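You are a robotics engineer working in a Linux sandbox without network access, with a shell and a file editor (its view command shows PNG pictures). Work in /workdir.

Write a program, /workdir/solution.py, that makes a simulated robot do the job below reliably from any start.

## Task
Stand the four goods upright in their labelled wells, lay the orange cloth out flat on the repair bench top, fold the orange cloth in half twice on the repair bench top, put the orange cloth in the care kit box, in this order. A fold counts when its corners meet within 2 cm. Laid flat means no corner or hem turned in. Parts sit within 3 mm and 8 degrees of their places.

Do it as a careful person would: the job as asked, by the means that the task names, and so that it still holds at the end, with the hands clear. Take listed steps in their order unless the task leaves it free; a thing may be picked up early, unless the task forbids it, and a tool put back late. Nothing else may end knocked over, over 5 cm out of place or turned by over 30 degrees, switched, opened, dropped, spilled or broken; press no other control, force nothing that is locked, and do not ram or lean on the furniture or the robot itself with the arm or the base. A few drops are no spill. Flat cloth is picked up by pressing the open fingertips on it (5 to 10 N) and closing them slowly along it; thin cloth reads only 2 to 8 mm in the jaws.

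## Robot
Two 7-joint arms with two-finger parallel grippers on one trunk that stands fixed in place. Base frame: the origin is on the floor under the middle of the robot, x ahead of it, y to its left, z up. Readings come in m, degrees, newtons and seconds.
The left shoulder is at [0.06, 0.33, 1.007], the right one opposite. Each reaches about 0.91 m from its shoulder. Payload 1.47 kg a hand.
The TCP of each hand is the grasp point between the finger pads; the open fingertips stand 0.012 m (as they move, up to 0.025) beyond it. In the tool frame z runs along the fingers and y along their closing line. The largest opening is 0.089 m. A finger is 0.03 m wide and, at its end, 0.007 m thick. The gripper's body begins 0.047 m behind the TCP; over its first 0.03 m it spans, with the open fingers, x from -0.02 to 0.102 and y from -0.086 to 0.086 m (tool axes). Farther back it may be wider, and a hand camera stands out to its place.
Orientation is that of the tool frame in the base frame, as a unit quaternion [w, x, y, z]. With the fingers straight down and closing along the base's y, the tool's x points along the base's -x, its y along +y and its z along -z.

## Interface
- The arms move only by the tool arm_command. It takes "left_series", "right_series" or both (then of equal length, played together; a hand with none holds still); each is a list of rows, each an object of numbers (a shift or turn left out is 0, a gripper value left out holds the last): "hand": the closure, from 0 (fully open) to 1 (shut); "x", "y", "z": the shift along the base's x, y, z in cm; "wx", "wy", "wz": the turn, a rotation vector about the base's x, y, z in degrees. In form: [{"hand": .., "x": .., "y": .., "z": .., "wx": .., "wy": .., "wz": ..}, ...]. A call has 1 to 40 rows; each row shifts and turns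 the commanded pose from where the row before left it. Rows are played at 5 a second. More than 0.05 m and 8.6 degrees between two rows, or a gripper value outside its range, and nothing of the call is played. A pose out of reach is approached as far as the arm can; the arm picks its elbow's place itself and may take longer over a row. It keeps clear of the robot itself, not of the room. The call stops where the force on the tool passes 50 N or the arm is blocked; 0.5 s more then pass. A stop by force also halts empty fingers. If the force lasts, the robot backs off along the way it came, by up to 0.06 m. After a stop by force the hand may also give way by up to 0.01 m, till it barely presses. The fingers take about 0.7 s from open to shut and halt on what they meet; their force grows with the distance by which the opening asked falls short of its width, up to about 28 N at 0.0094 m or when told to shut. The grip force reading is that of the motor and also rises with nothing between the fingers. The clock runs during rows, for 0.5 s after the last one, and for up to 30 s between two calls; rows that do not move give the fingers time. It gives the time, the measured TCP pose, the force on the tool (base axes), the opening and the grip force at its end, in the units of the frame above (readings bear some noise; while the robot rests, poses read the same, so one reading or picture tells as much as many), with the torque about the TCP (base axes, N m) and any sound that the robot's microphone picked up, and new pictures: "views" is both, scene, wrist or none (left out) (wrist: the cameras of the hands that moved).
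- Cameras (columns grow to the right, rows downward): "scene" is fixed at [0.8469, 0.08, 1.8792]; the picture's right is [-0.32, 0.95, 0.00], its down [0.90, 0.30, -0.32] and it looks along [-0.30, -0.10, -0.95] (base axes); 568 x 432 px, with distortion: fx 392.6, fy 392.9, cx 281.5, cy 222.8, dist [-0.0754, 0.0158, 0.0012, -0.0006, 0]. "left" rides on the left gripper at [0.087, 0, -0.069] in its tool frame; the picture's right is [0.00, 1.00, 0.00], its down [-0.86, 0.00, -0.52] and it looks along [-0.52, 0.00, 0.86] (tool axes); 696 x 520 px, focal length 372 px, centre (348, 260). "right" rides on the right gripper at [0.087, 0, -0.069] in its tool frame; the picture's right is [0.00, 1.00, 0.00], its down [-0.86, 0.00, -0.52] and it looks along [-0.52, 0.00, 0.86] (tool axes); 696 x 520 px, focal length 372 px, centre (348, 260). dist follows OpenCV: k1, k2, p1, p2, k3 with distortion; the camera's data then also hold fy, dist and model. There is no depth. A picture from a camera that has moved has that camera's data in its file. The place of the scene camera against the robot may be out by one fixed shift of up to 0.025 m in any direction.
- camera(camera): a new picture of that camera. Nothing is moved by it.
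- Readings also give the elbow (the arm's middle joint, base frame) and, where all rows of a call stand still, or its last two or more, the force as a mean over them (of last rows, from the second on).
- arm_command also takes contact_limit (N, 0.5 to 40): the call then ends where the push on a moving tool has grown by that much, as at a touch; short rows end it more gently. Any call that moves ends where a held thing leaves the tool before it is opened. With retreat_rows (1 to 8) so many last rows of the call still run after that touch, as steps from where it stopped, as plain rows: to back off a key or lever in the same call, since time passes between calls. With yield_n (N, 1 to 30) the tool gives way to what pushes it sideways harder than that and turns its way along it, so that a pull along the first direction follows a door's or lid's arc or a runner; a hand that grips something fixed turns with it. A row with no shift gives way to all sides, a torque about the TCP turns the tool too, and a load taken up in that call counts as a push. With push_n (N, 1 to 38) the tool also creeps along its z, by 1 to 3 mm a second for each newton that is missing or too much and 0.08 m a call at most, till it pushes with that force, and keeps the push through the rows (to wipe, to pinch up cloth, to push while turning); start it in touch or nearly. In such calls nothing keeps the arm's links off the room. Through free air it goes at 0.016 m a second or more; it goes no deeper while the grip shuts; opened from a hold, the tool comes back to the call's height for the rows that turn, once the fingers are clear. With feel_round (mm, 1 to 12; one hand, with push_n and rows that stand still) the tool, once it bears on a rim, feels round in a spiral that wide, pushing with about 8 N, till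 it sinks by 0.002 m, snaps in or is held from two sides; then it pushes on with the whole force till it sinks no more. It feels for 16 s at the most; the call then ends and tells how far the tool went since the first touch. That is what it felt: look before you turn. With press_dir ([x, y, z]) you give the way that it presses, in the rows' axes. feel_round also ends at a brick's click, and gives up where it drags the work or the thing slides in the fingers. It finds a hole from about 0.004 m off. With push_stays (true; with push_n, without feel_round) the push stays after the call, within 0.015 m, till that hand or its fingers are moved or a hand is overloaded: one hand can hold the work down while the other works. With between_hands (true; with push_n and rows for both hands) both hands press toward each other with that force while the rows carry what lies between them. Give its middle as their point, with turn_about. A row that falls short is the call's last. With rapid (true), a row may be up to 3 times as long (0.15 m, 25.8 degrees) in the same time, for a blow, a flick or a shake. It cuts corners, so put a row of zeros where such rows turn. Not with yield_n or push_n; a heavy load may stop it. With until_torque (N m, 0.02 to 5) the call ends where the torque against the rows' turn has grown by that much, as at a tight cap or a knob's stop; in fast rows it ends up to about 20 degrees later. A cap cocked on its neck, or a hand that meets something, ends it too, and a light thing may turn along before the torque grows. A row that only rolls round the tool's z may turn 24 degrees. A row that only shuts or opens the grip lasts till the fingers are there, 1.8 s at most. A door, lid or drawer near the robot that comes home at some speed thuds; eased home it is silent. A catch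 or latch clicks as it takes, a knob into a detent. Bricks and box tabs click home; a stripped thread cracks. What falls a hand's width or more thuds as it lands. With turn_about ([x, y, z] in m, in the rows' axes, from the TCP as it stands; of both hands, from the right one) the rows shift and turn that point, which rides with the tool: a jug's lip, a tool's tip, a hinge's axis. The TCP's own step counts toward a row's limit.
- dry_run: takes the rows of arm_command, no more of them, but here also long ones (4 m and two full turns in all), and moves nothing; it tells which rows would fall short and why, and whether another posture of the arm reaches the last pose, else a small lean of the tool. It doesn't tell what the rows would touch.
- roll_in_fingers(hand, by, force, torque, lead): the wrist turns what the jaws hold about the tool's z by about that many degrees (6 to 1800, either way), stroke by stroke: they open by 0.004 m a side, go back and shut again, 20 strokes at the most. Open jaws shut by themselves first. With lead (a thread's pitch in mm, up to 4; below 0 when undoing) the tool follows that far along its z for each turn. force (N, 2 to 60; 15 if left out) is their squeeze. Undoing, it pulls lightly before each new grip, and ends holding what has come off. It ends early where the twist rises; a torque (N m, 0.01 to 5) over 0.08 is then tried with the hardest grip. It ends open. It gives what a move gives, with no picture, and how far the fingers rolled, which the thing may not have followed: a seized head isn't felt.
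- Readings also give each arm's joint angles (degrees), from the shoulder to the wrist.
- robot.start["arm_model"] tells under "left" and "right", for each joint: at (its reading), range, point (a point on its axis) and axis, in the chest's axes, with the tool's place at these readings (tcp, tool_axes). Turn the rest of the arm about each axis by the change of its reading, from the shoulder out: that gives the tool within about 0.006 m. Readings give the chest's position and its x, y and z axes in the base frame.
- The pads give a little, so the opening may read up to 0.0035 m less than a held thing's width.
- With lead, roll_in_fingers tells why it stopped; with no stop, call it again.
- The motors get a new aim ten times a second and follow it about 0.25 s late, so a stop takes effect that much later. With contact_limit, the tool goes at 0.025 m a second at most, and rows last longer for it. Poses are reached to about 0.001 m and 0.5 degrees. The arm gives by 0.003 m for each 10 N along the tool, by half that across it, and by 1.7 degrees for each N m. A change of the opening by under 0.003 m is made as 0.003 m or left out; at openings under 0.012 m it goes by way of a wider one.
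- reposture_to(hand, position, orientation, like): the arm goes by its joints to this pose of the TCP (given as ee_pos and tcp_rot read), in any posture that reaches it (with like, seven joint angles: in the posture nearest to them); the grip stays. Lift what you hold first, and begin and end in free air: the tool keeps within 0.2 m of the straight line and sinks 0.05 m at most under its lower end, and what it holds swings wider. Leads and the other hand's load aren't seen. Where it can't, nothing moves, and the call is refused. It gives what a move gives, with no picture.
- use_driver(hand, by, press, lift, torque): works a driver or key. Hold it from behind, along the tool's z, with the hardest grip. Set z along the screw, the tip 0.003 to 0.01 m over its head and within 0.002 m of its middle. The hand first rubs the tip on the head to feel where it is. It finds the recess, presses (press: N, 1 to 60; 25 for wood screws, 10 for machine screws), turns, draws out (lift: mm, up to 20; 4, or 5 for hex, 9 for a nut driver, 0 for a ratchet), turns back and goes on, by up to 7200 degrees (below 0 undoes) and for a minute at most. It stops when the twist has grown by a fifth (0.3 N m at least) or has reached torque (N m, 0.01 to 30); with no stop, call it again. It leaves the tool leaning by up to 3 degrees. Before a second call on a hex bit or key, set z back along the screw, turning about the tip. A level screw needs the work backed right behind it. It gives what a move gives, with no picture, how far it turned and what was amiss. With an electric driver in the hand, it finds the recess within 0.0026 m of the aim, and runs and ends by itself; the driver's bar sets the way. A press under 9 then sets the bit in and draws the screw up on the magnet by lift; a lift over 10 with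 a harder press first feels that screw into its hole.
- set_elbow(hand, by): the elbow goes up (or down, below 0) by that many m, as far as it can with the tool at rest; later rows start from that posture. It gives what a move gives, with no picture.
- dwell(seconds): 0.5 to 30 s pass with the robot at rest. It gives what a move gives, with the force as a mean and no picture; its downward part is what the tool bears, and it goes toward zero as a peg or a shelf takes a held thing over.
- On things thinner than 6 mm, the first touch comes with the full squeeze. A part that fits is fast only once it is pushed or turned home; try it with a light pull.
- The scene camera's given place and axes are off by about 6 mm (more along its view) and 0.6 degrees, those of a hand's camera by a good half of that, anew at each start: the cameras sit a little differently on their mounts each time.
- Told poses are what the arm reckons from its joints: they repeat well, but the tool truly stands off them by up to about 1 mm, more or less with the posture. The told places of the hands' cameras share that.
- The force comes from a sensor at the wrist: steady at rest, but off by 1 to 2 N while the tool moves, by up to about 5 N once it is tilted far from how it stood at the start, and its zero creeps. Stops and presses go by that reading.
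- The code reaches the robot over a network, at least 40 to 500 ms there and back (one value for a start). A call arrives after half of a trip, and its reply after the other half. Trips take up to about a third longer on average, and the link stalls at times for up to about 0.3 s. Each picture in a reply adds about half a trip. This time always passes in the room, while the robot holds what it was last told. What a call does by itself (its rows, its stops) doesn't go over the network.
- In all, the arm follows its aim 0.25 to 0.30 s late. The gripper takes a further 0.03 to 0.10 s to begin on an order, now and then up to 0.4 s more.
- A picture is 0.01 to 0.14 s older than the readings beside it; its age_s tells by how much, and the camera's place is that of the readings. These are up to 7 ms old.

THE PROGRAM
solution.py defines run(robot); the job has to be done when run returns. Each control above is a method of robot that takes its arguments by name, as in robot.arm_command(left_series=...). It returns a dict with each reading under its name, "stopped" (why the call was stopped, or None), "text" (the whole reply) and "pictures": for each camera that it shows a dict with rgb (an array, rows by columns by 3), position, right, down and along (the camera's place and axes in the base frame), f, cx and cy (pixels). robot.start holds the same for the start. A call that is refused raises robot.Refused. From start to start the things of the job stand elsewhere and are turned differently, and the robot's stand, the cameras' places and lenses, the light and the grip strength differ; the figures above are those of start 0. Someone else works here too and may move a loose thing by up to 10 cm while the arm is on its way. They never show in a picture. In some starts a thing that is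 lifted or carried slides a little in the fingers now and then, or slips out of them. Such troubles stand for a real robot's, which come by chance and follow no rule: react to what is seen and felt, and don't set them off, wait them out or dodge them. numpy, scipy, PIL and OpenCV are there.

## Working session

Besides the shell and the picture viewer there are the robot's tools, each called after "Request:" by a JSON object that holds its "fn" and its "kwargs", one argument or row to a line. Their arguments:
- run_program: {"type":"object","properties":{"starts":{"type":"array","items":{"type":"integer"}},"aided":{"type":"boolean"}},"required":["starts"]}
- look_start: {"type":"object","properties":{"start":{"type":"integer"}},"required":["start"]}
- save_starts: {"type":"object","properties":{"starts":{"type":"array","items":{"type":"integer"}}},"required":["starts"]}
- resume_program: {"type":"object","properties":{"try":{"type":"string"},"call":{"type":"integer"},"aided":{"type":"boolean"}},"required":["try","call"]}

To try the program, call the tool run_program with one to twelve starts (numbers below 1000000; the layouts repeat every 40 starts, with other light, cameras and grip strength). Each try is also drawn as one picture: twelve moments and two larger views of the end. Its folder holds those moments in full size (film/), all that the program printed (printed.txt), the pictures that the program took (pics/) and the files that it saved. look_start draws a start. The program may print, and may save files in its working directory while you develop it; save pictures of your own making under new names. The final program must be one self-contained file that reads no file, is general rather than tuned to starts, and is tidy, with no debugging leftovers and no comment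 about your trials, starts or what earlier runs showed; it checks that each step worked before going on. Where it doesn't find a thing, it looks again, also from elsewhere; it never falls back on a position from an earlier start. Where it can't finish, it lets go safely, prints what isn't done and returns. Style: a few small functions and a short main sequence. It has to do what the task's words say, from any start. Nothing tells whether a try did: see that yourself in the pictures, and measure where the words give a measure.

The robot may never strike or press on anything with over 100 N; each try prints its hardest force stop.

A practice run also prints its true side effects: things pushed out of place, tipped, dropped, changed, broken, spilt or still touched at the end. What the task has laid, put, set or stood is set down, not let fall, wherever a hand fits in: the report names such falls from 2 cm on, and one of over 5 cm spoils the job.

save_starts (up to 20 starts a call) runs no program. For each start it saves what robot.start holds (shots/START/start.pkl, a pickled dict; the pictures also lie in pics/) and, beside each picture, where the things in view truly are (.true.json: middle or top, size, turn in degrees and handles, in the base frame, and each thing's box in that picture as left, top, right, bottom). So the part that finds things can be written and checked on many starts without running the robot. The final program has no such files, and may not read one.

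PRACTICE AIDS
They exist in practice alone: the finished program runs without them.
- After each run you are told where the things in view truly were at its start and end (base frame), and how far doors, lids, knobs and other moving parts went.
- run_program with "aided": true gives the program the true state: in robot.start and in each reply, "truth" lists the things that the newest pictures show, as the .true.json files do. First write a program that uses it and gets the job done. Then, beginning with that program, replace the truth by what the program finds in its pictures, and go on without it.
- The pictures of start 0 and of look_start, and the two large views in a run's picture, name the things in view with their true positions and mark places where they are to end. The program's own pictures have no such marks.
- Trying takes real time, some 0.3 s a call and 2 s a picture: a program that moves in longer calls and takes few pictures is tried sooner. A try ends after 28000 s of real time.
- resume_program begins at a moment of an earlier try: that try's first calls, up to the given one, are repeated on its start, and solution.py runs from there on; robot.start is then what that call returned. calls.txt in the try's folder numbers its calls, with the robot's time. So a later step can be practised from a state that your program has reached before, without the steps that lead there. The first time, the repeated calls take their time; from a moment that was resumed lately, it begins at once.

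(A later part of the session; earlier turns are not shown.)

Request:
{"fn": "run_program", "kwargs": {
  "starts": [24,27,30,32,64,67,70,72],
  "aided": true
}}

```text
start 24: the program ran to its end; ended at 319 s after 135 calls; force stops 1, the hardest at 53 N; side effects: none; picture: runs/018_start24/film.png
truly, at the start (base frame, m): screen spray middle [0.501, -0.44, 0.808], turned 171.0 degrees; green tube of cotton buds middle [0.708, -0.299, 0.801], turned -116.0 degrees; red dust brush middle [0.583, -0.383, 0.815], turned -91.0 degrees; yellow felt squeegee middle [0.582, -0.451, 0.802], turned -91.0 degrees; orange cloth middle [0.596, -0.066, 0.782], its own corners [[0.554, -0.089, 0.761], [0.62, -0.149, 0.761], [0.562, -0.089, 0.782], [0.613, 0.066, 0.761]], 20% lying open; repair bench top top [0.825, 0.21, 0.76], turned -90.0 degrees; care kit box top [0.615, 0.23, 0.764], turned -90.0 degrees; goods stand middle [0.583, -0.365, 0.771], turned -91.0 degrees
truly, at the end (base frame, m): screen spray middle [0.501, -0.44, 0.808], turned 171.0 degrees; green tube of cotton buds middle [0.708, -0.299, 0.801], turned -116.0 degrees; red dust brush middle [0.583, -0.383, 0.815], turned -91.0 degrees; yellow felt squeegee middle [0.582, -0.451, 0.802], turned -91.0 degrees; orange cloth middle [0.629, -0.064, 0.763], its own corners [[0.498, 0.083, 0.768], [0.753, 0.058, 0.761], [0.74, -0.203, 0.761], [0.52, -0.17, 0.778]], 88% lying open; repair bench top top [0.825, 0.21, 0.76], turned -90.0 degrees; care kit box top [0.615, 0.23, 0.764], turned -90.0 degrees; goods stand middle [0.583, -0.365, 0.771], turned -91.0 degrees; care kit box middle [0.65, 0.23, 0.773], turned -90.0 degrees; phone main board middle [0.84, 0.21, 0.761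], turned -78.0 degrees; job card middle [0.795, 0.45, 0.76], turned -90.0 degrees; screen cleaning sponge middle [0.9, 0.34, 0.77]
truly, parts that move: holder clamp knob turns from 0 (shut) to 5400 (open) degrees: 0 at the start, 0 to 0 on the way, 0 at the end

start 27: the program ran to its end; ended at 391 s after 133 calls; force stops 0; side effects: none; picture: runs/018_start27/film.png
truly, at the start (base frame, m): screen spray middle [0.723, -0.297, 0.808], turned 1.0 degrees; green tube of cotton buds middle [0.76, -0.417, 0.801], turned 76.0 degrees; red dust brush middle [0.564, -0.344, 0.815], turned -92.0 degrees; yellow felt squeegee middle [0.561, -0.412, 0.802], turned -92.0 degrees; orange cloth middle [0.586, 0.008, 0.787], its own corners [[0.541, -0.011, 0.761], [0.627, -0.05, 0.761], [0.585, -0.044, 0.838], [0.583, 0.127, 0.761]], 20% lying open; repair bench top top [0.825, 0.26, 0.76], turned -90.0 degrees; care kit box top [0.615, 0.28, 0.764], turned -90.0 degrees; bagged phone case middle [0.587, -0.823, 0.903], turned 160.0 degrees; bagged phone case middle [0.625, -0.823, 0.903], turned 160.0 degrees; care kit box middle [0.65, 0.28, 0.773], turned -90.0 degrees; bagged phone case middle [0.663, -0.823, 0.903], turned 160.0 degrees; bagged phone case middle [0.701, -0.823, 0.903], turned 160.0 degrees
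truly, at the end (base frame, m): screen spray middle [0.723, -0.297, 0.808], turned 1.0 degrees; green tube of cotton buds middle [0.76, -0.417, 0.801], turned 76.0 degrees; red dust brush middle [0.564, -0.344, 0.815], turned -92.0 degrees; yellow felt squeegee middle [0.561, -0.412, 0.802], turned -92.0 degrees; orange cloth middle [0.593, 0.003, 0.764], its own corners [[0.705, -0.161, 0.761], [0.515, -0.071, 0.77], [0.507, 0.133, 0.808], [0.689, 0.106, 0.761]], 74% lying open; repair bench top top [0.825, 0.26, 0.76], turned -90.0 degrees; care kit box top [0.615, 0.28, 0.764], turned -90.0 degrees; goods stand middle [0.564, -0.326, 0.771], turned -92.0 degrees; care kit box middle [0.65, 0.28, 0.773], turned -90.0 degrees; phone main board middle [0.84, 0.26, 0.761], turned -78.0 degrees; job card middle [0.795, 0.5, 0.76], turned -90.0 degrees; screen cleaning sponge middle [0.9, 0.39, 0.77]
truly, parts that move: holder jaw slides from 0 (shut) to 45 (open) mm: 0 at the start, 0 to 0 on the way, 0 at the end

start 30: the program ran to its end; ended at 383 s after 142 calls; force stops 1, the hardest at 50 N; side effects: none; picture: runs/018_start30/film.png
truly, at the start (base frame, m): screen spray middle [0.488, -0.336, 0.808], turned 72.0 degrees; green tube of cotton buds middle [0.724, -0.275, 0.801], turned 149.0 degrees; red dust brush middle [0.571, -0.335, 0.815], turned -88.0 degrees; yellow felt squeegee middle [0.574, -0.403, 0.802], turned -88.0 degrees; orange cloth middle [0.619, 0.033, 0.78], its own corners [[0.584, 0.0, 0.761], [0.682, -0.07, 0.761], [0.623, -0.052, 0.782], [0.604, 0.17, 0.761]], 27% lying open; repair bench top top [0.825, 0.26, 0.76], turned -90.0 degrees; care kit box top [0.615, 0.28, 0.764], turned -90.0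 degrees; bagged phone case middle [0.587, -0.823, 0.903], turned 160.0 degrees; care kit box middle [0.65, 0.28, 0.773], turned -90.0 degrees; bagged phone case middle [0.625, -0.823, 0.903], turned 160.0 degrees; bagged phone case middle [0.663, -0.823, 0.903], turned 160.0 degrees
truly, at the end (base frame, m): screen spray middle [0.488, -0.336, 0.808], turned 72.0 degrees; green tube of cotton buds middle [0.724, -0.275, 0.801], turned 149.0 degrees; red dust brush middle [0.571, -0.335, 0.815], turned -88.0 degrees; yellow felt squeegee middle [0.574, -0.403, 0.802], turned -88.0 degrees; orange cloth middle [0.551, -0.042, 0.772], its own corners [[0.531, -0.048, 0.761], [0.528, -0.104, 0.768], [0.645, -0.022, 0.761], [0.538, 0.083, 0.788]], 29% lying open; repair bench top top [0.825, 0.26, 0.76], turned -90.0 degrees; care kit box top [0.613, 0.284, 0.764], turned -91.0 degrees; goods stand middle [0.57, -0.317, 0.771], turned -88.0 degrees; care kit box middle [0.649, 0.283, 0.773], turned -91.0 degrees; phone main board middle [0.84, 0.26, 0.761], turned -78.0 degrees; job card middle [0.795, 0.5, 0.76], turned -90.0 degrees; screen cleaning sponge middle [0.9, 0.39, 0.77]
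truly, parts that move: heating plate knob turns from 0 (shut) to 120 (open) degrees: 0 at the start, 0 to 0 on the way, 0 at the end; tweezers leg turns from 0 (shut) to 5 (open) degrees: -0 at the start, -0 to -0 on the way, -0 at the end; holder clamp knob turns from 0 (shut) to 5400 (open) degrees: 0 at the start, 0 to 0 on the way, 0 at the end; holder jaw slides from 0 (shut) to 45 (open) mm: 0 at the start, 0 to 0 on the way, 0 at the end

start 32: the program ran to its end; ended at 395 s after 143 calls; force stops 0; side effects: none; picture: runs/018_start32/film.png
truly, at the start (base frame, m): screen spray middle [0.717, -0.342, 0.774], turned -110.0 degrees; green tube of cotton buds middle [0.508, -0.199, 0.801], turned 145.0 degrees; red dust brush middle [0.64, -0.272, 0.815], turned -111.0 degrees; yellow felt squeegee middle [0.616, -0.335, 0.802], turned -111.0 degrees; orange cloth middle [0.58, 0.031, 0.778], its own corners [[0.531, 0.028, 0.761], [0.569, -0.066, 0.761], [0.527, 0.019, 0.762], [0.613, 0.17, 0.761]], 24% lying open; repair bench top top [0.825, 0.31, 0.76], turned -90.0 degrees; care kit box top [0.615, 0.33, 0.764], turned -90.0 degrees; bagged phone case middle [0.587, -0.773, 0.903], turned 160.0 degrees; bagged phone case middle [0.625, -0.773, 0.903], turned 160.0 degrees; bagged phone case middle [0.663, -0.773, 0.903], turned 160.0 degrees; bagged phone case middle [0.701, -0.773, 0.903], turned 160.0 degrees; bagged phone case middle [0.755, -0.773, 0.901], turned 160.0 degrees; bagged phone case middle [0.809, -0.773, 0.901], turned 160.0 degrees; care kit box middle [0.65, 0.33, 0.773], turned -90.0 degrees; bagged phone case middle [0.861, -0.773, 0.903], turned 160.0 degrees
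truly, at the end (base frame, m): screen spray middle [0.717, -0.342, 0.774], turned -110.0 degrees; green tube of cotton buds middle [0.508, -0.238, 0.771], turned 179.0 degrees; red dust brush middle [0.64, -0.272, 0.815], turned -111.0 degrees; yellow felt squeegee middle [0.616, -0.335, 0.802], turned -111.0 degrees; orange cloth middle [0.628, 0.055, 0.762], its own corners [[0.763, 0.206, 0.761], [0.758, -0.051, 0.761], [0.511, -0.087, 0.776], [0.516, 0.15, 0.771]], 93% lying open; repair bench top top [0.825, 0.31, 0.76], turned -90.0 degrees; care kit box top [0.612, 0.334, 0.764], turned -91.0 degrees; goods stand middle [0.646, -0.255, 0.771], turned -111.0 degrees; care kit box middle [0.647, 0.333, 0.773], turned -91.0 degrees; phone main board middle [0.84, 0.31, 0.761], turned -78.0 degrees; job card middle [0.795, 0.55, 0.76], turned -90.0 degrees; screen cleaning sponge middle [0.9, 0.44, 0.77]
truly, parts that move: tweezers leg turns from 0 (shut) to 5 (open) degrees: -0 at the start, -0 to -0 on the way, -0 at the end; holder clamp knob turns from 0 (shut) to 5400 (open) degrees: 0 at the start, 0 to 0 on the way, 0 at the end

start 64: the program ran to its end; ended at 359 s after 136 calls; force stops 0; side effects: none; picture: runs/018_start64/film.png
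truly, at the start (base frame, m): screen spray middle [0.501, -0.44, 0.808], turned 171.0 degrees; green tube of cotton buds middle [0.708, -0.299, 0.801], turned -116.0 degrees; red dust brush middle [0.583, -0.383, 0.815], turned -91.0 degrees; yellow felt squeegee middle [0.582, -0.451, 0.802], turned -91.0 degrees; orange cloth middle [0.596, -0.066, 0.782], its own corners [[0.554, -0.089, 0.761], [0.62, -0.149, 0.761], [0.562, -0.089, 0.782], [0.613, 0.066, 0.761]], 20% lying open; repair bench top top [0.825, 0.21, 0.76], turned -90.0 degrees; care kit box top [0.615, 0.23, 0.764], turned -90.0 degrees; care kit box middle [0.65, 0.23, 0.773], turned -90.0 degrees; bagged phone case middle [0.587, -0.873, 0.903], turned 160.0 degrees; bagged phone case middle [0.625, -0.873, 0.903], turned 160.0 degrees; bagged phone case middle [0.663, -0.873, 0.903], turned 160.0 degrees
truly, at the end (base frame, m): screen spray middle [0.501, -0.44, 0.808], turned 171.0 degrees; green tube of cotton buds middle [0.708, -0.299, 0.801], turned -116.0 degrees; red dust brush middle [0.583, -0.383, 0.815], turned -91.0 degrees; yellow felt squeegee middle [0.582, -0.451, 0.802], turned -91.0 degrees; orange cloth middle [0.607, -0.023, 0.765], its own corners [[0.702, 0.112, 0.761], [0.73, -0.084, 0.761], [0.495, -0.197, 0.764], [0.494, 0.046, 0.77]], 80% lying open; repair bench top top [0.825, 0.21, 0.76], turned -90.0 degrees; care kit box top [0.615, 0.23, 0.764], turned -90.0 degrees; goods stand middle [0.583, -0.365, 0.771], turned -91.0 degrees; care kit box middle [0.65, 0.23, 0.773], turned -90.0 degrees; phone main board middle [0.84, 0.21, 0.761], turned -78.0 degrees; job card middle [0.795, 0.45, 0.76], turned -90.0 degrees; screen cleaning sponge middle [0.9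, 0.34, 0.77]
truly, parts that move: heating plate knob turns from 0 (shut) to 120 (open) degrees: 0 at the start, 0 to 0 on the way, 0 at the end

start 67: the program ran to its end; ended at 343 s after 145 calls; force stops 0; side effects: none; picture: runs/018_start67/film.png
truly, at the start (base frame, m): screen spray middle [0.723, -0.297, 0.808], turned 1.0 degrees; green tube of cotton buds middle [0.76, -0.417, 0.801], turned 76.0 degrees; red dust brush middle [0.564, -0.344, 0.815], turned -92.0 degrees; yellow felt squeegee middle [0.561, -0.412, 0.802], turned -92.0 degrees; orange cloth middle [0.586, 0.008, 0.787], its own corners [[0.541, -0.011, 0.761], [0.627, -0.05, 0.761], [0.585, -0.044, 0.838], [0.583, 0.127, 0.761]], 20% lying open; repair bench top top [0.825, 0.26, 0.76], turned -90.0 degrees; care kit box top [0.615, 0.28, 0.764], turned -90.0 degrees; care kit box middle [0.65, 0.28, 0.773], turned -90.0 degrees; goods stand middle [0.564, -0.326, 0.771], turned -92.0 degrees
truly, at the end (base frame, m): screen spray middle [0.723, -0.297, 0.808], turned 1.0 degrees; green tube of cotton buds middle [0.76, -0.417, 0.801], turned 76.0 degrees; red dust brush middle [0.564, -0.344, 0.815], turned -92.0 degrees; yellow felt squeegee middle [0.561, -0.412, 0.802], turned -92.0 degrees; orange cloth middle [0.639, -0.022, 0.762], its own corners [[0.53, 0.105, 0.784], [0.544, -0.111, 0.762], [0.79, -0.155, 0.761], [0.756, 0.12, 0.761]], 87% lying open; repair bench top top [0.825, 0.26, 0.76], turned -90.0 degrees; care kit box top [0.64, 0.25, 0.764], turned -84.0 degrees; goods stand middle [0.564, -0.326, 0.771], turned -92.0 degrees; care kit box middle [0.675, 0.254, 0.773], turned -84.0 degrees; phone main board middle [0.84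, 0.26, 0.761], turned -79.0 degrees; job card middle [0.795, 0.5, 0.76], turned -90.0 degrees; screen cleaning sponge middle [0.9, 0.39, 0.77]

start 70: the program ran to its end; ended at 255 s after 100 calls; force stops 1, the hardest at 50 N; side effects: none; picture: runs/018_start70/film.png
truly, at the start (base frame, m): screen spray middle [0.488, -0.336, 0.808], turned 72.0 degrees; green tube of cotton buds middle [0.724, -0.275, 0.801], turned 149.0 degrees; red dust brush middle [0.571, -0.335, 0.815], turned -88.0 degrees; yellow felt squeegee middle [0.574, -0.403, 0.802], turned -88.0 degrees; orange cloth middle [0.619, 0.033, 0.78], its own corners [[0.584, 0.0, 0.761], [0.682, -0.07, 0.761], [0.623, -0.052, 0.782], [0.604, 0.17, 0.761]], 27% lying open; repair bench top top [0.825, 0.26, 0.76], turned -90.0 degrees; care kit box top [0.615, 0.28, 0.764], turned -90.0 degrees; goods stand middle [0.57, -0.317, 0.771], turned -88.0 degrees; care kit box middle [0.65, 0.28, 0.773], turned -90.0 degrees
truly, at the end (base frame, m): screen spray middle [0.488, -0.336, 0.808], turned 72.0 degrees; green tube of cotton buds middle [0.724, -0.275, 0.801], turned 149.0 degrees; red dust brush middle [0.571, -0.329, 0.815], turned -88.0 degrees; yellow felt squeegee middle [0.574, -0.398, 0.802], turned -88.0 degrees; orange cloth middle [0.68, -0.126, 0.775], its own corners [[0.655, -0.093, 0.766], [0.763, -0.147, 0.774], [0.717, -0.064, 0.761], [0.603, -0.103, 0.775]], 18% lying open; repair bench top top [0.825, 0.26, 0.76], turned -90.0 degrees; care kit box top [0.615, 0.28, 0.764], turned -90.0 degrees; goods stand middle [0.571, -0.311, 0.771], turned -88.0 degrees; care kit box middle [0.65, 0.28, 0.773], turned -90.0 degrees; phone main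 board middle [0.84, 0.26, 0.761], turned -78.0 degrees; job card middle [0.795, 0.5, 0.76], turned -90.0 degrees; screen cleaning sponge middle [0.9, 0.39, 0.77]
truly, parts that move: heating plate knob turns from 0 (shut) to 120 (open) degrees: 0 at the start, 0 to 0 on the way, 0 at the end; tweezers leg turns from 0 (shut) to 5 (open) degrees: -0 at the start, -0 to -0 on the way, -0 at the end; holder clamp knob turns from 0 (shut) to 5400 (open) degrees: 0 at the start, 0 to 0 on the way, 0 at the end; holder jaw slides from 0 (shut) to 45 (open) mm: 0 at the start, 0 to 0 on the way, 0 at the end
Not done: fold and pack cloth (a pose is out of reach)

start 72: the program ran to its end; ended at 382 s after 143 calls; force stops 0; side effects: none; picture: runs/018_start72/film.png
truly, at the start (base frame, m): screen spray middle [0.717, -0.342, 0.774], turned -110.0 degrees; green tube of cotton buds middle [0.508, -0.199, 0.801], turned 145.0 degrees; red dust brush middle [0.64, -0.272, 0.815], turned -111.0 degrees; yellow felt squeegee middle [0.616, -0.335, 0.802], turned -111.0 degrees; orange cloth middle [0.58, 0.031, 0.778], its own corners [[0.531, 0.028, 0.761], [0.569, -0.066, 0.761], [0.527, 0.019, 0.762], [0.613, 0.17, 0.761]], 24% lying open; repair bench top top [0.825, 0.31, 0.76], turned -90.0 degrees; care kit box top [0.615, 0.33, 0.764], turned -90.0 degrees; bagged phone case middle [0.587, -0.773, 0.903], turned 160.0 degrees; bagged phone case middle [0.625, -0.773, 0.903], turned 160.0 degrees; bagged phone case middle [0.663, -0.773, 0.903], turned 160.0 degrees; bagged phone case middle [0.701, -0.773, 0.903], turned 160.0 degrees; bagged phone case middle [0.755, -0.773, 0.901], turned 160.0 degrees; bagged phone case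 middle [0.809, -0.773, 0.901], turned 160.0 degrees
truly, at the end (base frame, m): screen spray middle [0.717, -0.342, 0.774], turned -110.0 degrees; green tube of cotton buds middle [0.508, -0.199, 0.801], turned 145.0 degrees; red dust brush middle [0.64, -0.272, 0.815], turned -111.0 degrees; yellow felt squeegee middle [0.616, -0.335, 0.802], turned -111.0 degrees; orange cloth middle [0.589, -0.001, 0.764], its own corners [[0.522, 0.183, 0.791], [0.739, 0.062, 0.779], [0.651, -0.181, 0.778], [0.578, -0.07, 0.78]], 71% lying open; repair bench top top [0.825, 0.31, 0.76], turned -90.0 degrees; care kit box top [0.615, 0.33, 0.764], turned -90.0 degrees; goods stand middle [0.646, -0.255, 0.771], turned -111.0 degrees; care kit box middle [0.65, 0.33, 0.773], turned -90.0 degrees; phone main board middle [0.84, 0.31, 0.761], turned -78.0 degrees; job card middle [0.795, 0.55, 0.76], turned -90.0 degrees; screen cleaning sponge middle [0.9, 0.44, 0.77]
truly, parts that move: heating plate knob turns from 0 (shut) to 120 (open) degrees: 0 at the start, 0 to 0 on the way, 0 at the end; holder clamp knob turns from 0 (shut) to 5400 (open) degrees: 0 at the start, 0 to 0 on the way, 0 at the end
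```

```bash
cd /workdir; ls; ls runs | tail -20
```

```text
b.sh
build.py
dev
pics
runs
shots
solution.py
src
start0
v
016_start47
016_start50
016_start6
016_start8
017_start24
017_start27
017_start30
017_start32
017_start64
017_start67
017_start70
017_start72
018_start24
018_start27
018_start30
018_start32
018_start64
018_start67
018_start70
018_start72
```

```bash
cd /workdir; cat src/cloth.py
```

```text
# ---------------------------------------------------------------- the stand

def look_for_stand(rig, bench):
    """The (x, y, yaw) of the empty stand's small middle holder; the yaw points to the board's right or far end."""
    for dy in (-0.53, -0.65, -0.4):
        plan = Plan(rig.view('right', (0.62, bench.box[1] + dy), 0.3, 0, 28), (FRONT + 0.01, -0.75), (BACK - 0.02, 0.2), 0.006, 0.002)
        mask = cv2.morphologyEx(cv2.morphologyEx(colour_mask(plan.rgb, 'wood'), cv2.MORPH_OPEN, disc(3)), cv2.MORPH_CLOSE, disc(7))
        for outline in outlines(mask)[:3]:
            corners = cv2.boxPoints(cv2.minAreaRect(np.float32(plan.place(outline))))
            short, long = sorted(np.diff(corners[:3], axis=0), key=np.linalg.norm)
            log('stand', corners.mean(0), np.linalg.norm([short, long], axis=1), bearing(long), (tr('stand') or {}).get('centre'))  #D
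            if np.allclose(np.linalg.norm([short, long], axis=1), (0.09, 0.25), atol=0.015):
                yaw = wrap(bearing(long) + 50, 180) - 50
                return np.r_[corners.mean(0) + 0.018 * heading(yaw), yaw]
    raise Trouble('the stand is not in view')


def move_stand(rig, start, end):
    def pose(place, height):
        return fingertip_pose(rig, 'right', place[:2], height, place[2]) or rig.reaching('right', above(place, height), place[2])
    rig.move({'right': [pose(start, 0.04)]}, opening=0.06)
    rig.move({'right': [pose(start, 0.009)]}, contact_limit=5)
    rig.grip(['right'], 0, 2)
    log('stand grip', rig.opening('right'), rig.tip('right'))  #D
    if not 0.01 < rig.opening('right') < 0.045:
        raise Trouble('the fingers missed the stand')
    rig.move({'right': [pose(start, 0.014), pose(end, 0.014)]}, step=0.015)
    rig.move({'right': [pose(end, 0.008)]}, contact_limit=4)
    release(rig, 'right', 0.03)


def move_stand_aside(rig, bench):
    """Turns the stand end-on within the length of bench that it took up, to make room for the cloth."""
    place = look_for_stand(rig, bench)
    if bench.stand_home is None or abs(place[2] - bench.stand_home[2]) < 5:
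        bench.stand_home = place
    aside = bench.stand_home[1] - 0.06
    move_stand(rig, place, (0.66, aside, 0))
    low, high = aside + 0.045 + 0.22, bench.box[1] - BOX[1] - 0.22
    bench.lane = np.clip(0, low, high) if low < high else (low + high) / 2


def put_stand_back(rig, bench):
    move_stand(rig, look_for_stand(rig, bench), bench.stand_home)
    if not np.allclose(look_for_stand(rig, bench), bench.stand_home, 0, (0.02, 0.02, 10)):
        raise Trouble('the stand is not in its place')


# ---------------------------------------------------------------- seeing the cloth

SIDE = 0.29         # side of the square cloth
NEAR = FRONT + 0.03     # where its near edge is laid
INSET = 0.02        # from the cloth's edge to the middle of a pinch


def look_at_cloth(rig, bench):
    """The cloth's outline on the bench as seen from straight above: anticlockwise, a point a mm."""
    spots = [bench.lane, bench.box[1], bench.lane - 0.25]
    for count, y in enumerate(spots):
        plan = Plan(rig.view('left' if y > 0 else 'right', (0.61, y), 0.36, 0, 28), (0.4, y - 0.35), (0.93, y + 0.35), 0.002)
        mask = cv2.morphologyEx(colour_mask(plan.rgb, 'orange'), cv2.MORPH_CLOSE, disc(5))
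        found = [o for o in outlines(cv2.morphologyEx(mask, cv2.MORPH_OPEN, disc(3))) if plan.place(o.mean(0))[0] < BACK]
        if found and area(found[0]) > 3000:
            outline = resampled(plan.place(found[0]))
            if abs(outline[:, 1] - y).max() < 0.2 or abs(outline[:, 1].mean() - y) < 0.04 or count > 3:
                snap('cloth', plan, [c.point for c in corners_of(outline) if c.score > 0.01], [], rig, outline)  #D
                return outline
            spots.insert(count + 1, outline[:, 1].mean())
    raise Trouble('the cloth is not in view')


def resampled(outline):
    if cv2.contourArea(outline.astype(np.float32), True) < 0:
        outline = outline[::-1]
    outline = np.mean([np.roll(outline, k, 0) for k in (-1, 0, 1)], 0)
    closed = np.r_[outline, outline[:1]]
    length = np.r_[0, np.cumsum(np.linalg.norm(np.diff(closed, axis=0), axis=1))]
    return np.stack([np.interp(np.arange(0, length[-1], 0.001), length, c) for c in closed.T], 1)


def straight_run(outline, start, way):
    """The end of the straight stretch of the outline that begins at index `start`."""
    points = outline[(start + way * np.arange(min(340, len(outline) // 2))) % len(outline)] - outline[start]
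    for n in range(12, len(points), 2):
        along = unit(points[n])
        if np.abs(points[:n] @ [-along[1], along[0]]).max() > 0.003 + 0.00003 * n:
            break
    return outline[start] + points[n - 4]


class Corner:
    """A sharp point of the outline, with the straight edges that leave it anticlockwise and clockwise."""

    def __init__(self, outline, index):
        self.point = outline[index]
        self.ends = [straight_run(outline, index, way) for way in (1, -1)]
        self.lengths = [np.linalg.norm(end - self.point) for end in self.ends]
        self.edges = [unit(outline[(index + way * int(np.clip(1000 * n, 15, 50))) % len(outline)]
                           - outline[(index + way * 4) % len(outline)]) for way, n in zip((1, -1), self.lengths)]
        self.angle = (bearing(self.edges[1]) - bearing(self.edges[0])) % 360
        self.inward = heading(bearing(self.edges[0]) + self.angle / 2)
        self.score = (min(min(self.lengths), 0.1) + 0.3 * min(max(self.lengths), 0.1)) * np.exp(-((self.angle - 88) / 25) ** 2)


def corners_of(outline):
    ahead, behind = np.roll(outline, -10, 0) - outline, outline - np.roll(outline, 10, 0)
    bend = wrap(np.degrees(np.arctan2(ahead[:, 1], ahead[:, 0]) - np.arctan2(behind[:, 1], behind[:, 0])))
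    peak = np.max([np.roll(bend, k) for k in range(-12, 13)], 0)
    return [Corner(outline, i) for i in np.flatnonzero((bend >= peak) & (bend > min(30, bend.max() - 1)))]


def quadrilateral(outline):
    """The four corners of a roughly oblong outline, anticlockwise from the one that is nearest and most to the left."""
    box = cv2.boxPoints(cv2.minAreaRect(outline.astype(np.float32)))
    ways = [unit(unit(box[k] - box[k - 1]) + unit(box[k] - box[k - 3])) for k in range(4)]
    ways.sort(key=lambda w: (bearing(w) - 90) % 360)
    return np.array([outline[np.argmax(outline @ w)] for w in ways])


def sides(quad):
    return np.linalg.norm(np.roll(quad, -1, 0) - quad, axis=1)


def has_shape(outline, folds):
    """Whether the outline is that of the flat cloth folded so often."""
    quad = quadrilateral(outline)
    size = SIDE * np.array([[1, 1], [1, 0.5], [0.5, 0.5]][folds])
    excess = np.r_[sides(quad) - np.tile(size, 2), np.linalg.norm(quad[:2] - quad[2:], axis=1) - np.linalg.norm(size)]
    log('shape', folds, area(outline) / size.prod(), np.round(1000 * excess))  #D
    if folds == 0:
        return area(outline) > 0.95 * size.prod() and excess.min() > -0.016
    return 0.85 < area(outline) / size.prod() < 1.25 and abs(excess).max() < 0.03


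# ---------------------------------------------------------------- pinching the cloth

def fingertip_pose(rig, hand, spot, height, yaw):
    """Both fingertips at one height over `spot`: if the reach demands a lean, it is about their closing line."""
    way = heading(yaw) * np.sign(heading(yaw) @ heading(rig.azimuth(hand, spot)))
    for lean in range(33):
        axes = attitude(yaw, lean * way)
        position = above(spot, height + 0.014 * np.sin(np.radians(lean))) - TIP * axes[:, 2]
        if rig.stretch(hand, position, axes) < 0.985:
            return position, axes
    return None


def pinch(rig, grips, inset=INSET, sweep=0.0):
    """Each hand presses its open fingertips down across the edge at its (point, inward, yaw) and shuts them.

    With `sweep` it moves inward meanwhile, so that the inner finger holds the layers still."""
    poses = {h: fingertip_pose(rig, h, point + inset * inward, -0.001, yaw) for h, (point, inward, yaw) in grips.items()}
    if not all(poses.values()):
        raise Trouble('the cloth is out of reach')
    rig.park(*(h for h in HANDS if h not in grips and not rig.holds(h)))
    rig.move({h: [rig.raised(h, pose, 0.1), lifted(pose, 0.035)] for h, pose in poses.items()}, opening=0.06)
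    rig.move({h: [pose] for h, pose in poses.items()}, contact_limit=8)
    rig.command({h: [{}] * 3 + [{'hand': closure(width), 'wz': 0.3 * (-1) ** k, 'x': 20 * sweep * inward[0], 'y': 20 * sweep * inward[1]}
                                for k, width in enumerate((0.048, 0.036, 0.024, 0.012, 0))]
                 for h, (_, inward, _) in grips.items()}, push_n=6)
    for h in grips: log('pinch', h, grips[h][0], grips[h][2], np.linalg.norm(yaw_and_lean(poses[h][1])[1]), 'z', rig.tip(h)[2] - BENCH_Z, 'o', rig.opening(h), rig.force(h)[2])  #D
    return [h for h in grips if not 0.001 < rig.opening(h) < 0.022]


def take_cloth(rig, grips, inset=INSET, sweep=0.0):
    missed = pinch(rig, grips, inset, sweep)
    if missed:
        let_go(rig, missed, 0.04)
        if pinch(rig, {h: grips[h] for h in missed}, inset + 0.008, sweep):
            raise Trouble('the fingers do not catch the cloth')


def let_go(rig, hands, rise=0.1, width=0.05):
    rig.grip(hands, width)
    rig.move({h: [rig.reaching(h, rig.tip(h) + rise * UP, *yaw_and_lean(rig.pose(h)[1]))] for h in hands}, step=0.03)


# ---------------------------------------------------------------- laying the cloth flat

def is_free(bench, point):
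    return FRONT + 0.005 < point[0] < BACK - 0.02 and -0.2 < point[1] - bench.lane and point[1] < bench.box[1] - BOX[1] - 0.022


def corner_grip(rig, hand, corner, twist=0.0):
    """(point, inward, yaw) of a pinch along the corner's bisector that leaves the wrist room for `twist`."""
    liked = rig.azimuth(hand, corner.point) + 35 * SIGN[hand]
    for askew in (0, 15, -15, 30, -30, 45, -45):
        yaw = liked + wrap(bearing(corner.inward) + 90 + askew + twist / 2 - liked, 180) - twist / 2
        if fingertip_pose(rig, hand, corner.point, 0.01, yaw):
            return corner.point, corner.inward, yaw
    return None


def choose_pair(rig, bench, outline):
    """The two most corner-like points to lift the cloth by: each hand's grip, and the yaw in which it lays it down."""
    choices = []
    for left, right in product([c for c in corners_of(outline) if is_free(bench, c.point)], repeat=2):
        span = left.point - right.point
        gap, skew = np.linalg.norm(span), wrap(bearing(span) - 90)
        if gap < 0.12 or abs(skew) > 80:
            continue
        body = skew + 180 * ((outline.mean(0) - left.point) @ heading(skew) < 0)
        joined = any(n > 0.7 * gap and unit(end - a.point) @ unit(b.point - a.point) > 0.97
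                     for a, b in ((left, right), (right, left)) if a.score > 0.05 for n, end in zip(a.lengths, a.ends))
        score = left.score + right.score + 0.04 * joined + 0.1 * min(gap, 0.25) - 0.06 * (gap > 1.1 * SIDE) - 1e-4 * abs(skew)
        twists = {h: -skew - wrap(bearing(c.inward) - body) - 45 * SIGN[h] for h, c in zip(HANDS, (left, right))}
        grips = {h: corner_grip(rig, h, c, twists[h]) for h, c in zip(HANDS, (left, right))}
        if all(grips.values()):
            choices.append((score, grips, {h: np.clip(grips[h][2] + twists[h], -130, 130) for h in HANDS}))
    return max(choices, key=lambda c: c[0])[1:] if choices else None


def both(rig, middle, gap, height, yaws):
    return {h: rig.reaching(h, above(np.add(middle, (0, SIGN[h] * gap / 2)), height), yaws[h]) for h in HANDS}


def through(stages):
    return {h: [stage[h] for stage in stages] for h in stages[0]}


def pull_taut(rig, middle, height, gap, yaws):
    """Parts the hands till the cloth between them begins to pull; returns their distance."""
    slack = np.inf
    while True:
        rig.move(through([both(rig, middle, gap, height, yaws)]), step=0.03)
        if not all(map(rig.holds, HANDS)):
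            raise Trouble('the cloth slipped out')
        pull = (rig.force('right')[1] - rig.force('left')[1]) / 2
        slack = min(slack + 0.1, pull)
        if pull - slack > 0.7 or gap > 1.35 * SIDE:
            log('taut', gap, pull - slack, rig.opening('left'), rig.opening('right'))  #D
            return gap - min(0.012, (pull - slack) / 300)
        gap += 0.012 if abs(gap - 0.87 * SIDE) < 0.03 else 0.02


def spread(rig, bench, grips, yaws):
    """Lifts the cloth by two points, pulls it taut between them and trails it onto the bench toward the robot."""
    take_cloth(rig, grips)
    gap, middle = min(0.9 * np.linalg.norm(rig.tip('left') - rig.tip('right')), 0.78 * SIDE), (0.68, bench.lane)
    rig.move(through([{h: rig.raised(h, rig.pose(h), 0.08) for h in HANDS}, both(rig, middle, gap, SIDE + 0.02, yaws)]), step=0.035)
    gap = pull_taut(rig, middle, SIDE + 0.02, gap, yaws)
    drop = SIDE if gap < 1.1 * SIDE else 0.8 * SIDE
    way = [(drop + 0.04, drop + 0.01), (0.11, 0.075), (0.05, 0.03), (0.03, 0.018)]
    stages = [both(rig, (NEAR + x, bench.lane), gap, height, yaws) for x, height in way]
    rig.move(through(stages[:1]), step=0.02)
    rig.move(through(stages[1:]), step=0.025)
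    let_go(rig, HANDS)


def drag_out(rig, bench, outline):
    """Lifts the cloth by one point and trails it along the middle of the free part of the bench."""
    hand = 'left' if outline[:, 1].mean() > 0 else 'right'
    corners = sorted((c for c in corners_of(outline) if is_free(bench, c.point)), key=lambda c: -c.score)
    anywhere = outline.mean(0), np.zeros(2), rig.azimuth(hand, outline.mean(0))
    take_cloth(rig, {hand: next(filter(None, (corner_grip(rig, hand, c) for c in corners)), anywhere)})
    way = [(rig.tip(hand), 0.4), ((0.62, bench.lane - 0.17 * SIGN[hand]), 0.4), ((0.62, bench.lane + 0.14 * SIGN[hand]), 0.02)]
    rig.move({hand: [rig.reaching(hand, above(xy, height), rig.yaw(hand)) for xy, height in way]}, step=0.03)
    let_go(rig, [hand])


def lay_flat(rig, bench, outline):
    if pair := choose_pair(rig, bench, outline):
        spread(rig, bench, *pair)
    else:
        drag_out(rig, bench, outline)


# ---------------------------------------------------------------- folding and packing the cloth

def swing_over(rig, ends):
    """Each hand takes what it holds over an arch to its (place, yaw) and lets go."""
    paths = {}
    for hand, (end, yaw) in ends.items():
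        start, first = rig.tip(hand)[:2], rig.yaw(hand)
        paths[hand] = [rig.reaching(hand, above(start + part * (end - start), height), first + part * (yaw - first))
                       for part, height in ((0.1, 0.035), (0.4, 0.095), (0.6, 0.095), (0.92, 0.04), (1, 0.016))]
    rig.move(paths, step=0.02)
    log_cloth(rig, 'landed', ends)  #D
    let_go(rig, list(ends))
    log_cloth(rig, 'free', ends)  #D


def fold_once(rig, bench, outline):
    """Both hands lay the far corners on the near ones."""
    quad = quadrilateral(outline)
    inward = [unit(quad.mean(0) - q) for q in quad]
    grips = {h: (quad[k], inward[k], bearing(inward[k]) + 90 * SIGN[h]) for h, k in zip(HANDS, (3, 2))}
    log_cloth(rig, 'before', grips)  #D
    take_cloth(rig, grips, sweep=P['sweep1'])
    log_cloth(rig, 'pinched', grips)  #D
    swing_over(rig, {h: (quad[k] + 0.03 * inward[k], rig.yaw(h) - 90 * SIGN[h]) for k, h in enumerate(HANDS)})


def fold_again(rig, bench, outline):
    """One hand lays the left end on the right one."""
    quad = quadrilateral(outline)
    start, end = 0.6 * quad[:2] + 0.4 * quad[:1:-1]
    hand, way = 'left' if quad.mean(0)[1] > 0 else 'right', unit(end - start)
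    log_cloth(rig, 'before', [hand])  #D
    take_cloth(rig, {hand: (start, way, bearing(way) + 90)}, P['inset2'], P['sweep2'])
    log_cloth(rig, 'pinched', [hand])  #D
    swing_over(rig, {hand: (end - (0.02 + P['inset2']) * way, rig.yaw(hand))})


def pack(rig, bench, outline):
    """The left hand takes the folded cloth by its spine, which faces the box, and trails it in."""
    quad = quadrilateral(outline)
    spine = (quad[0] + quad[3]) / 2
    way = unit(quad.mean(0) - spine)
    look_for_box(rig, bench)
    log_cloth(rig, 'before', ['left'])  #D
    take_cloth(rig, {'left': (spine, way, bearing(way) + 90)}, P['inset3'], P['sweep3'])
    log_cloth(rig, 'pinched', ['left'])  #D
    path = [(rig.tip('left')[:2], 0.03), (in_box(bench.box, (-0.035, -0.11)), P['high']),
            (in_box(bench.box, (-0.035, -0.04)), P['high']), (in_box(bench.box, (-0.035, 0.05)), 0.03)]
    rig.move({'left': [rig.reaching('left', above(xy, height), bench.box[2]) for xy, height in path]}, step=0.015)
    log_cloth(rig, 'landed', ['left'])  #D
    let_go(rig, ['left'], width=0.04)
    log_cloth(rig, 'free', ['left'])  #D


def is_packed(bench, outline):
    local = (outline - bench.box[:2]) @ turn(UP * bench.box[2])[:2, :2]
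    return np.abs(local - (-0.035, 0)).max() < 0.103


def fold_and_pack_cloth(rig, bench):
    """Looks at the cloth after every move and goes on from what it sees; a bad fold is spread out again."""
    rig.rest = both(rig, (0.6, bench.lane), 0.66, 0.3, dict.fromkeys(HANDS, 0))
    folded = False
    for _ in range(P['moves']):
        P['left'] -= 1  #D
        if P['left'] < 0: return  #D
        outline = look_at_cloth(rig, bench)
        possible = [0] if bench.folds is None else [bench.folds + folded, bench.folds, 0]
        bench.folds = next((n for n in possible if has_shape(outline, n)), None)
        if bench.folds == 2 and is_packed(bench, outline):
            return
        if P['stop'] and bench.folds is None and len(possible) > 1: return  #D
        {None: lay_flat, 0: fold_once, 1: fold_again, 2: pack}[bench.folds](rig, bench, outline)
        folded = bench.folds in (0, 1)
    raise Trouble('the cloth does not come right')
```

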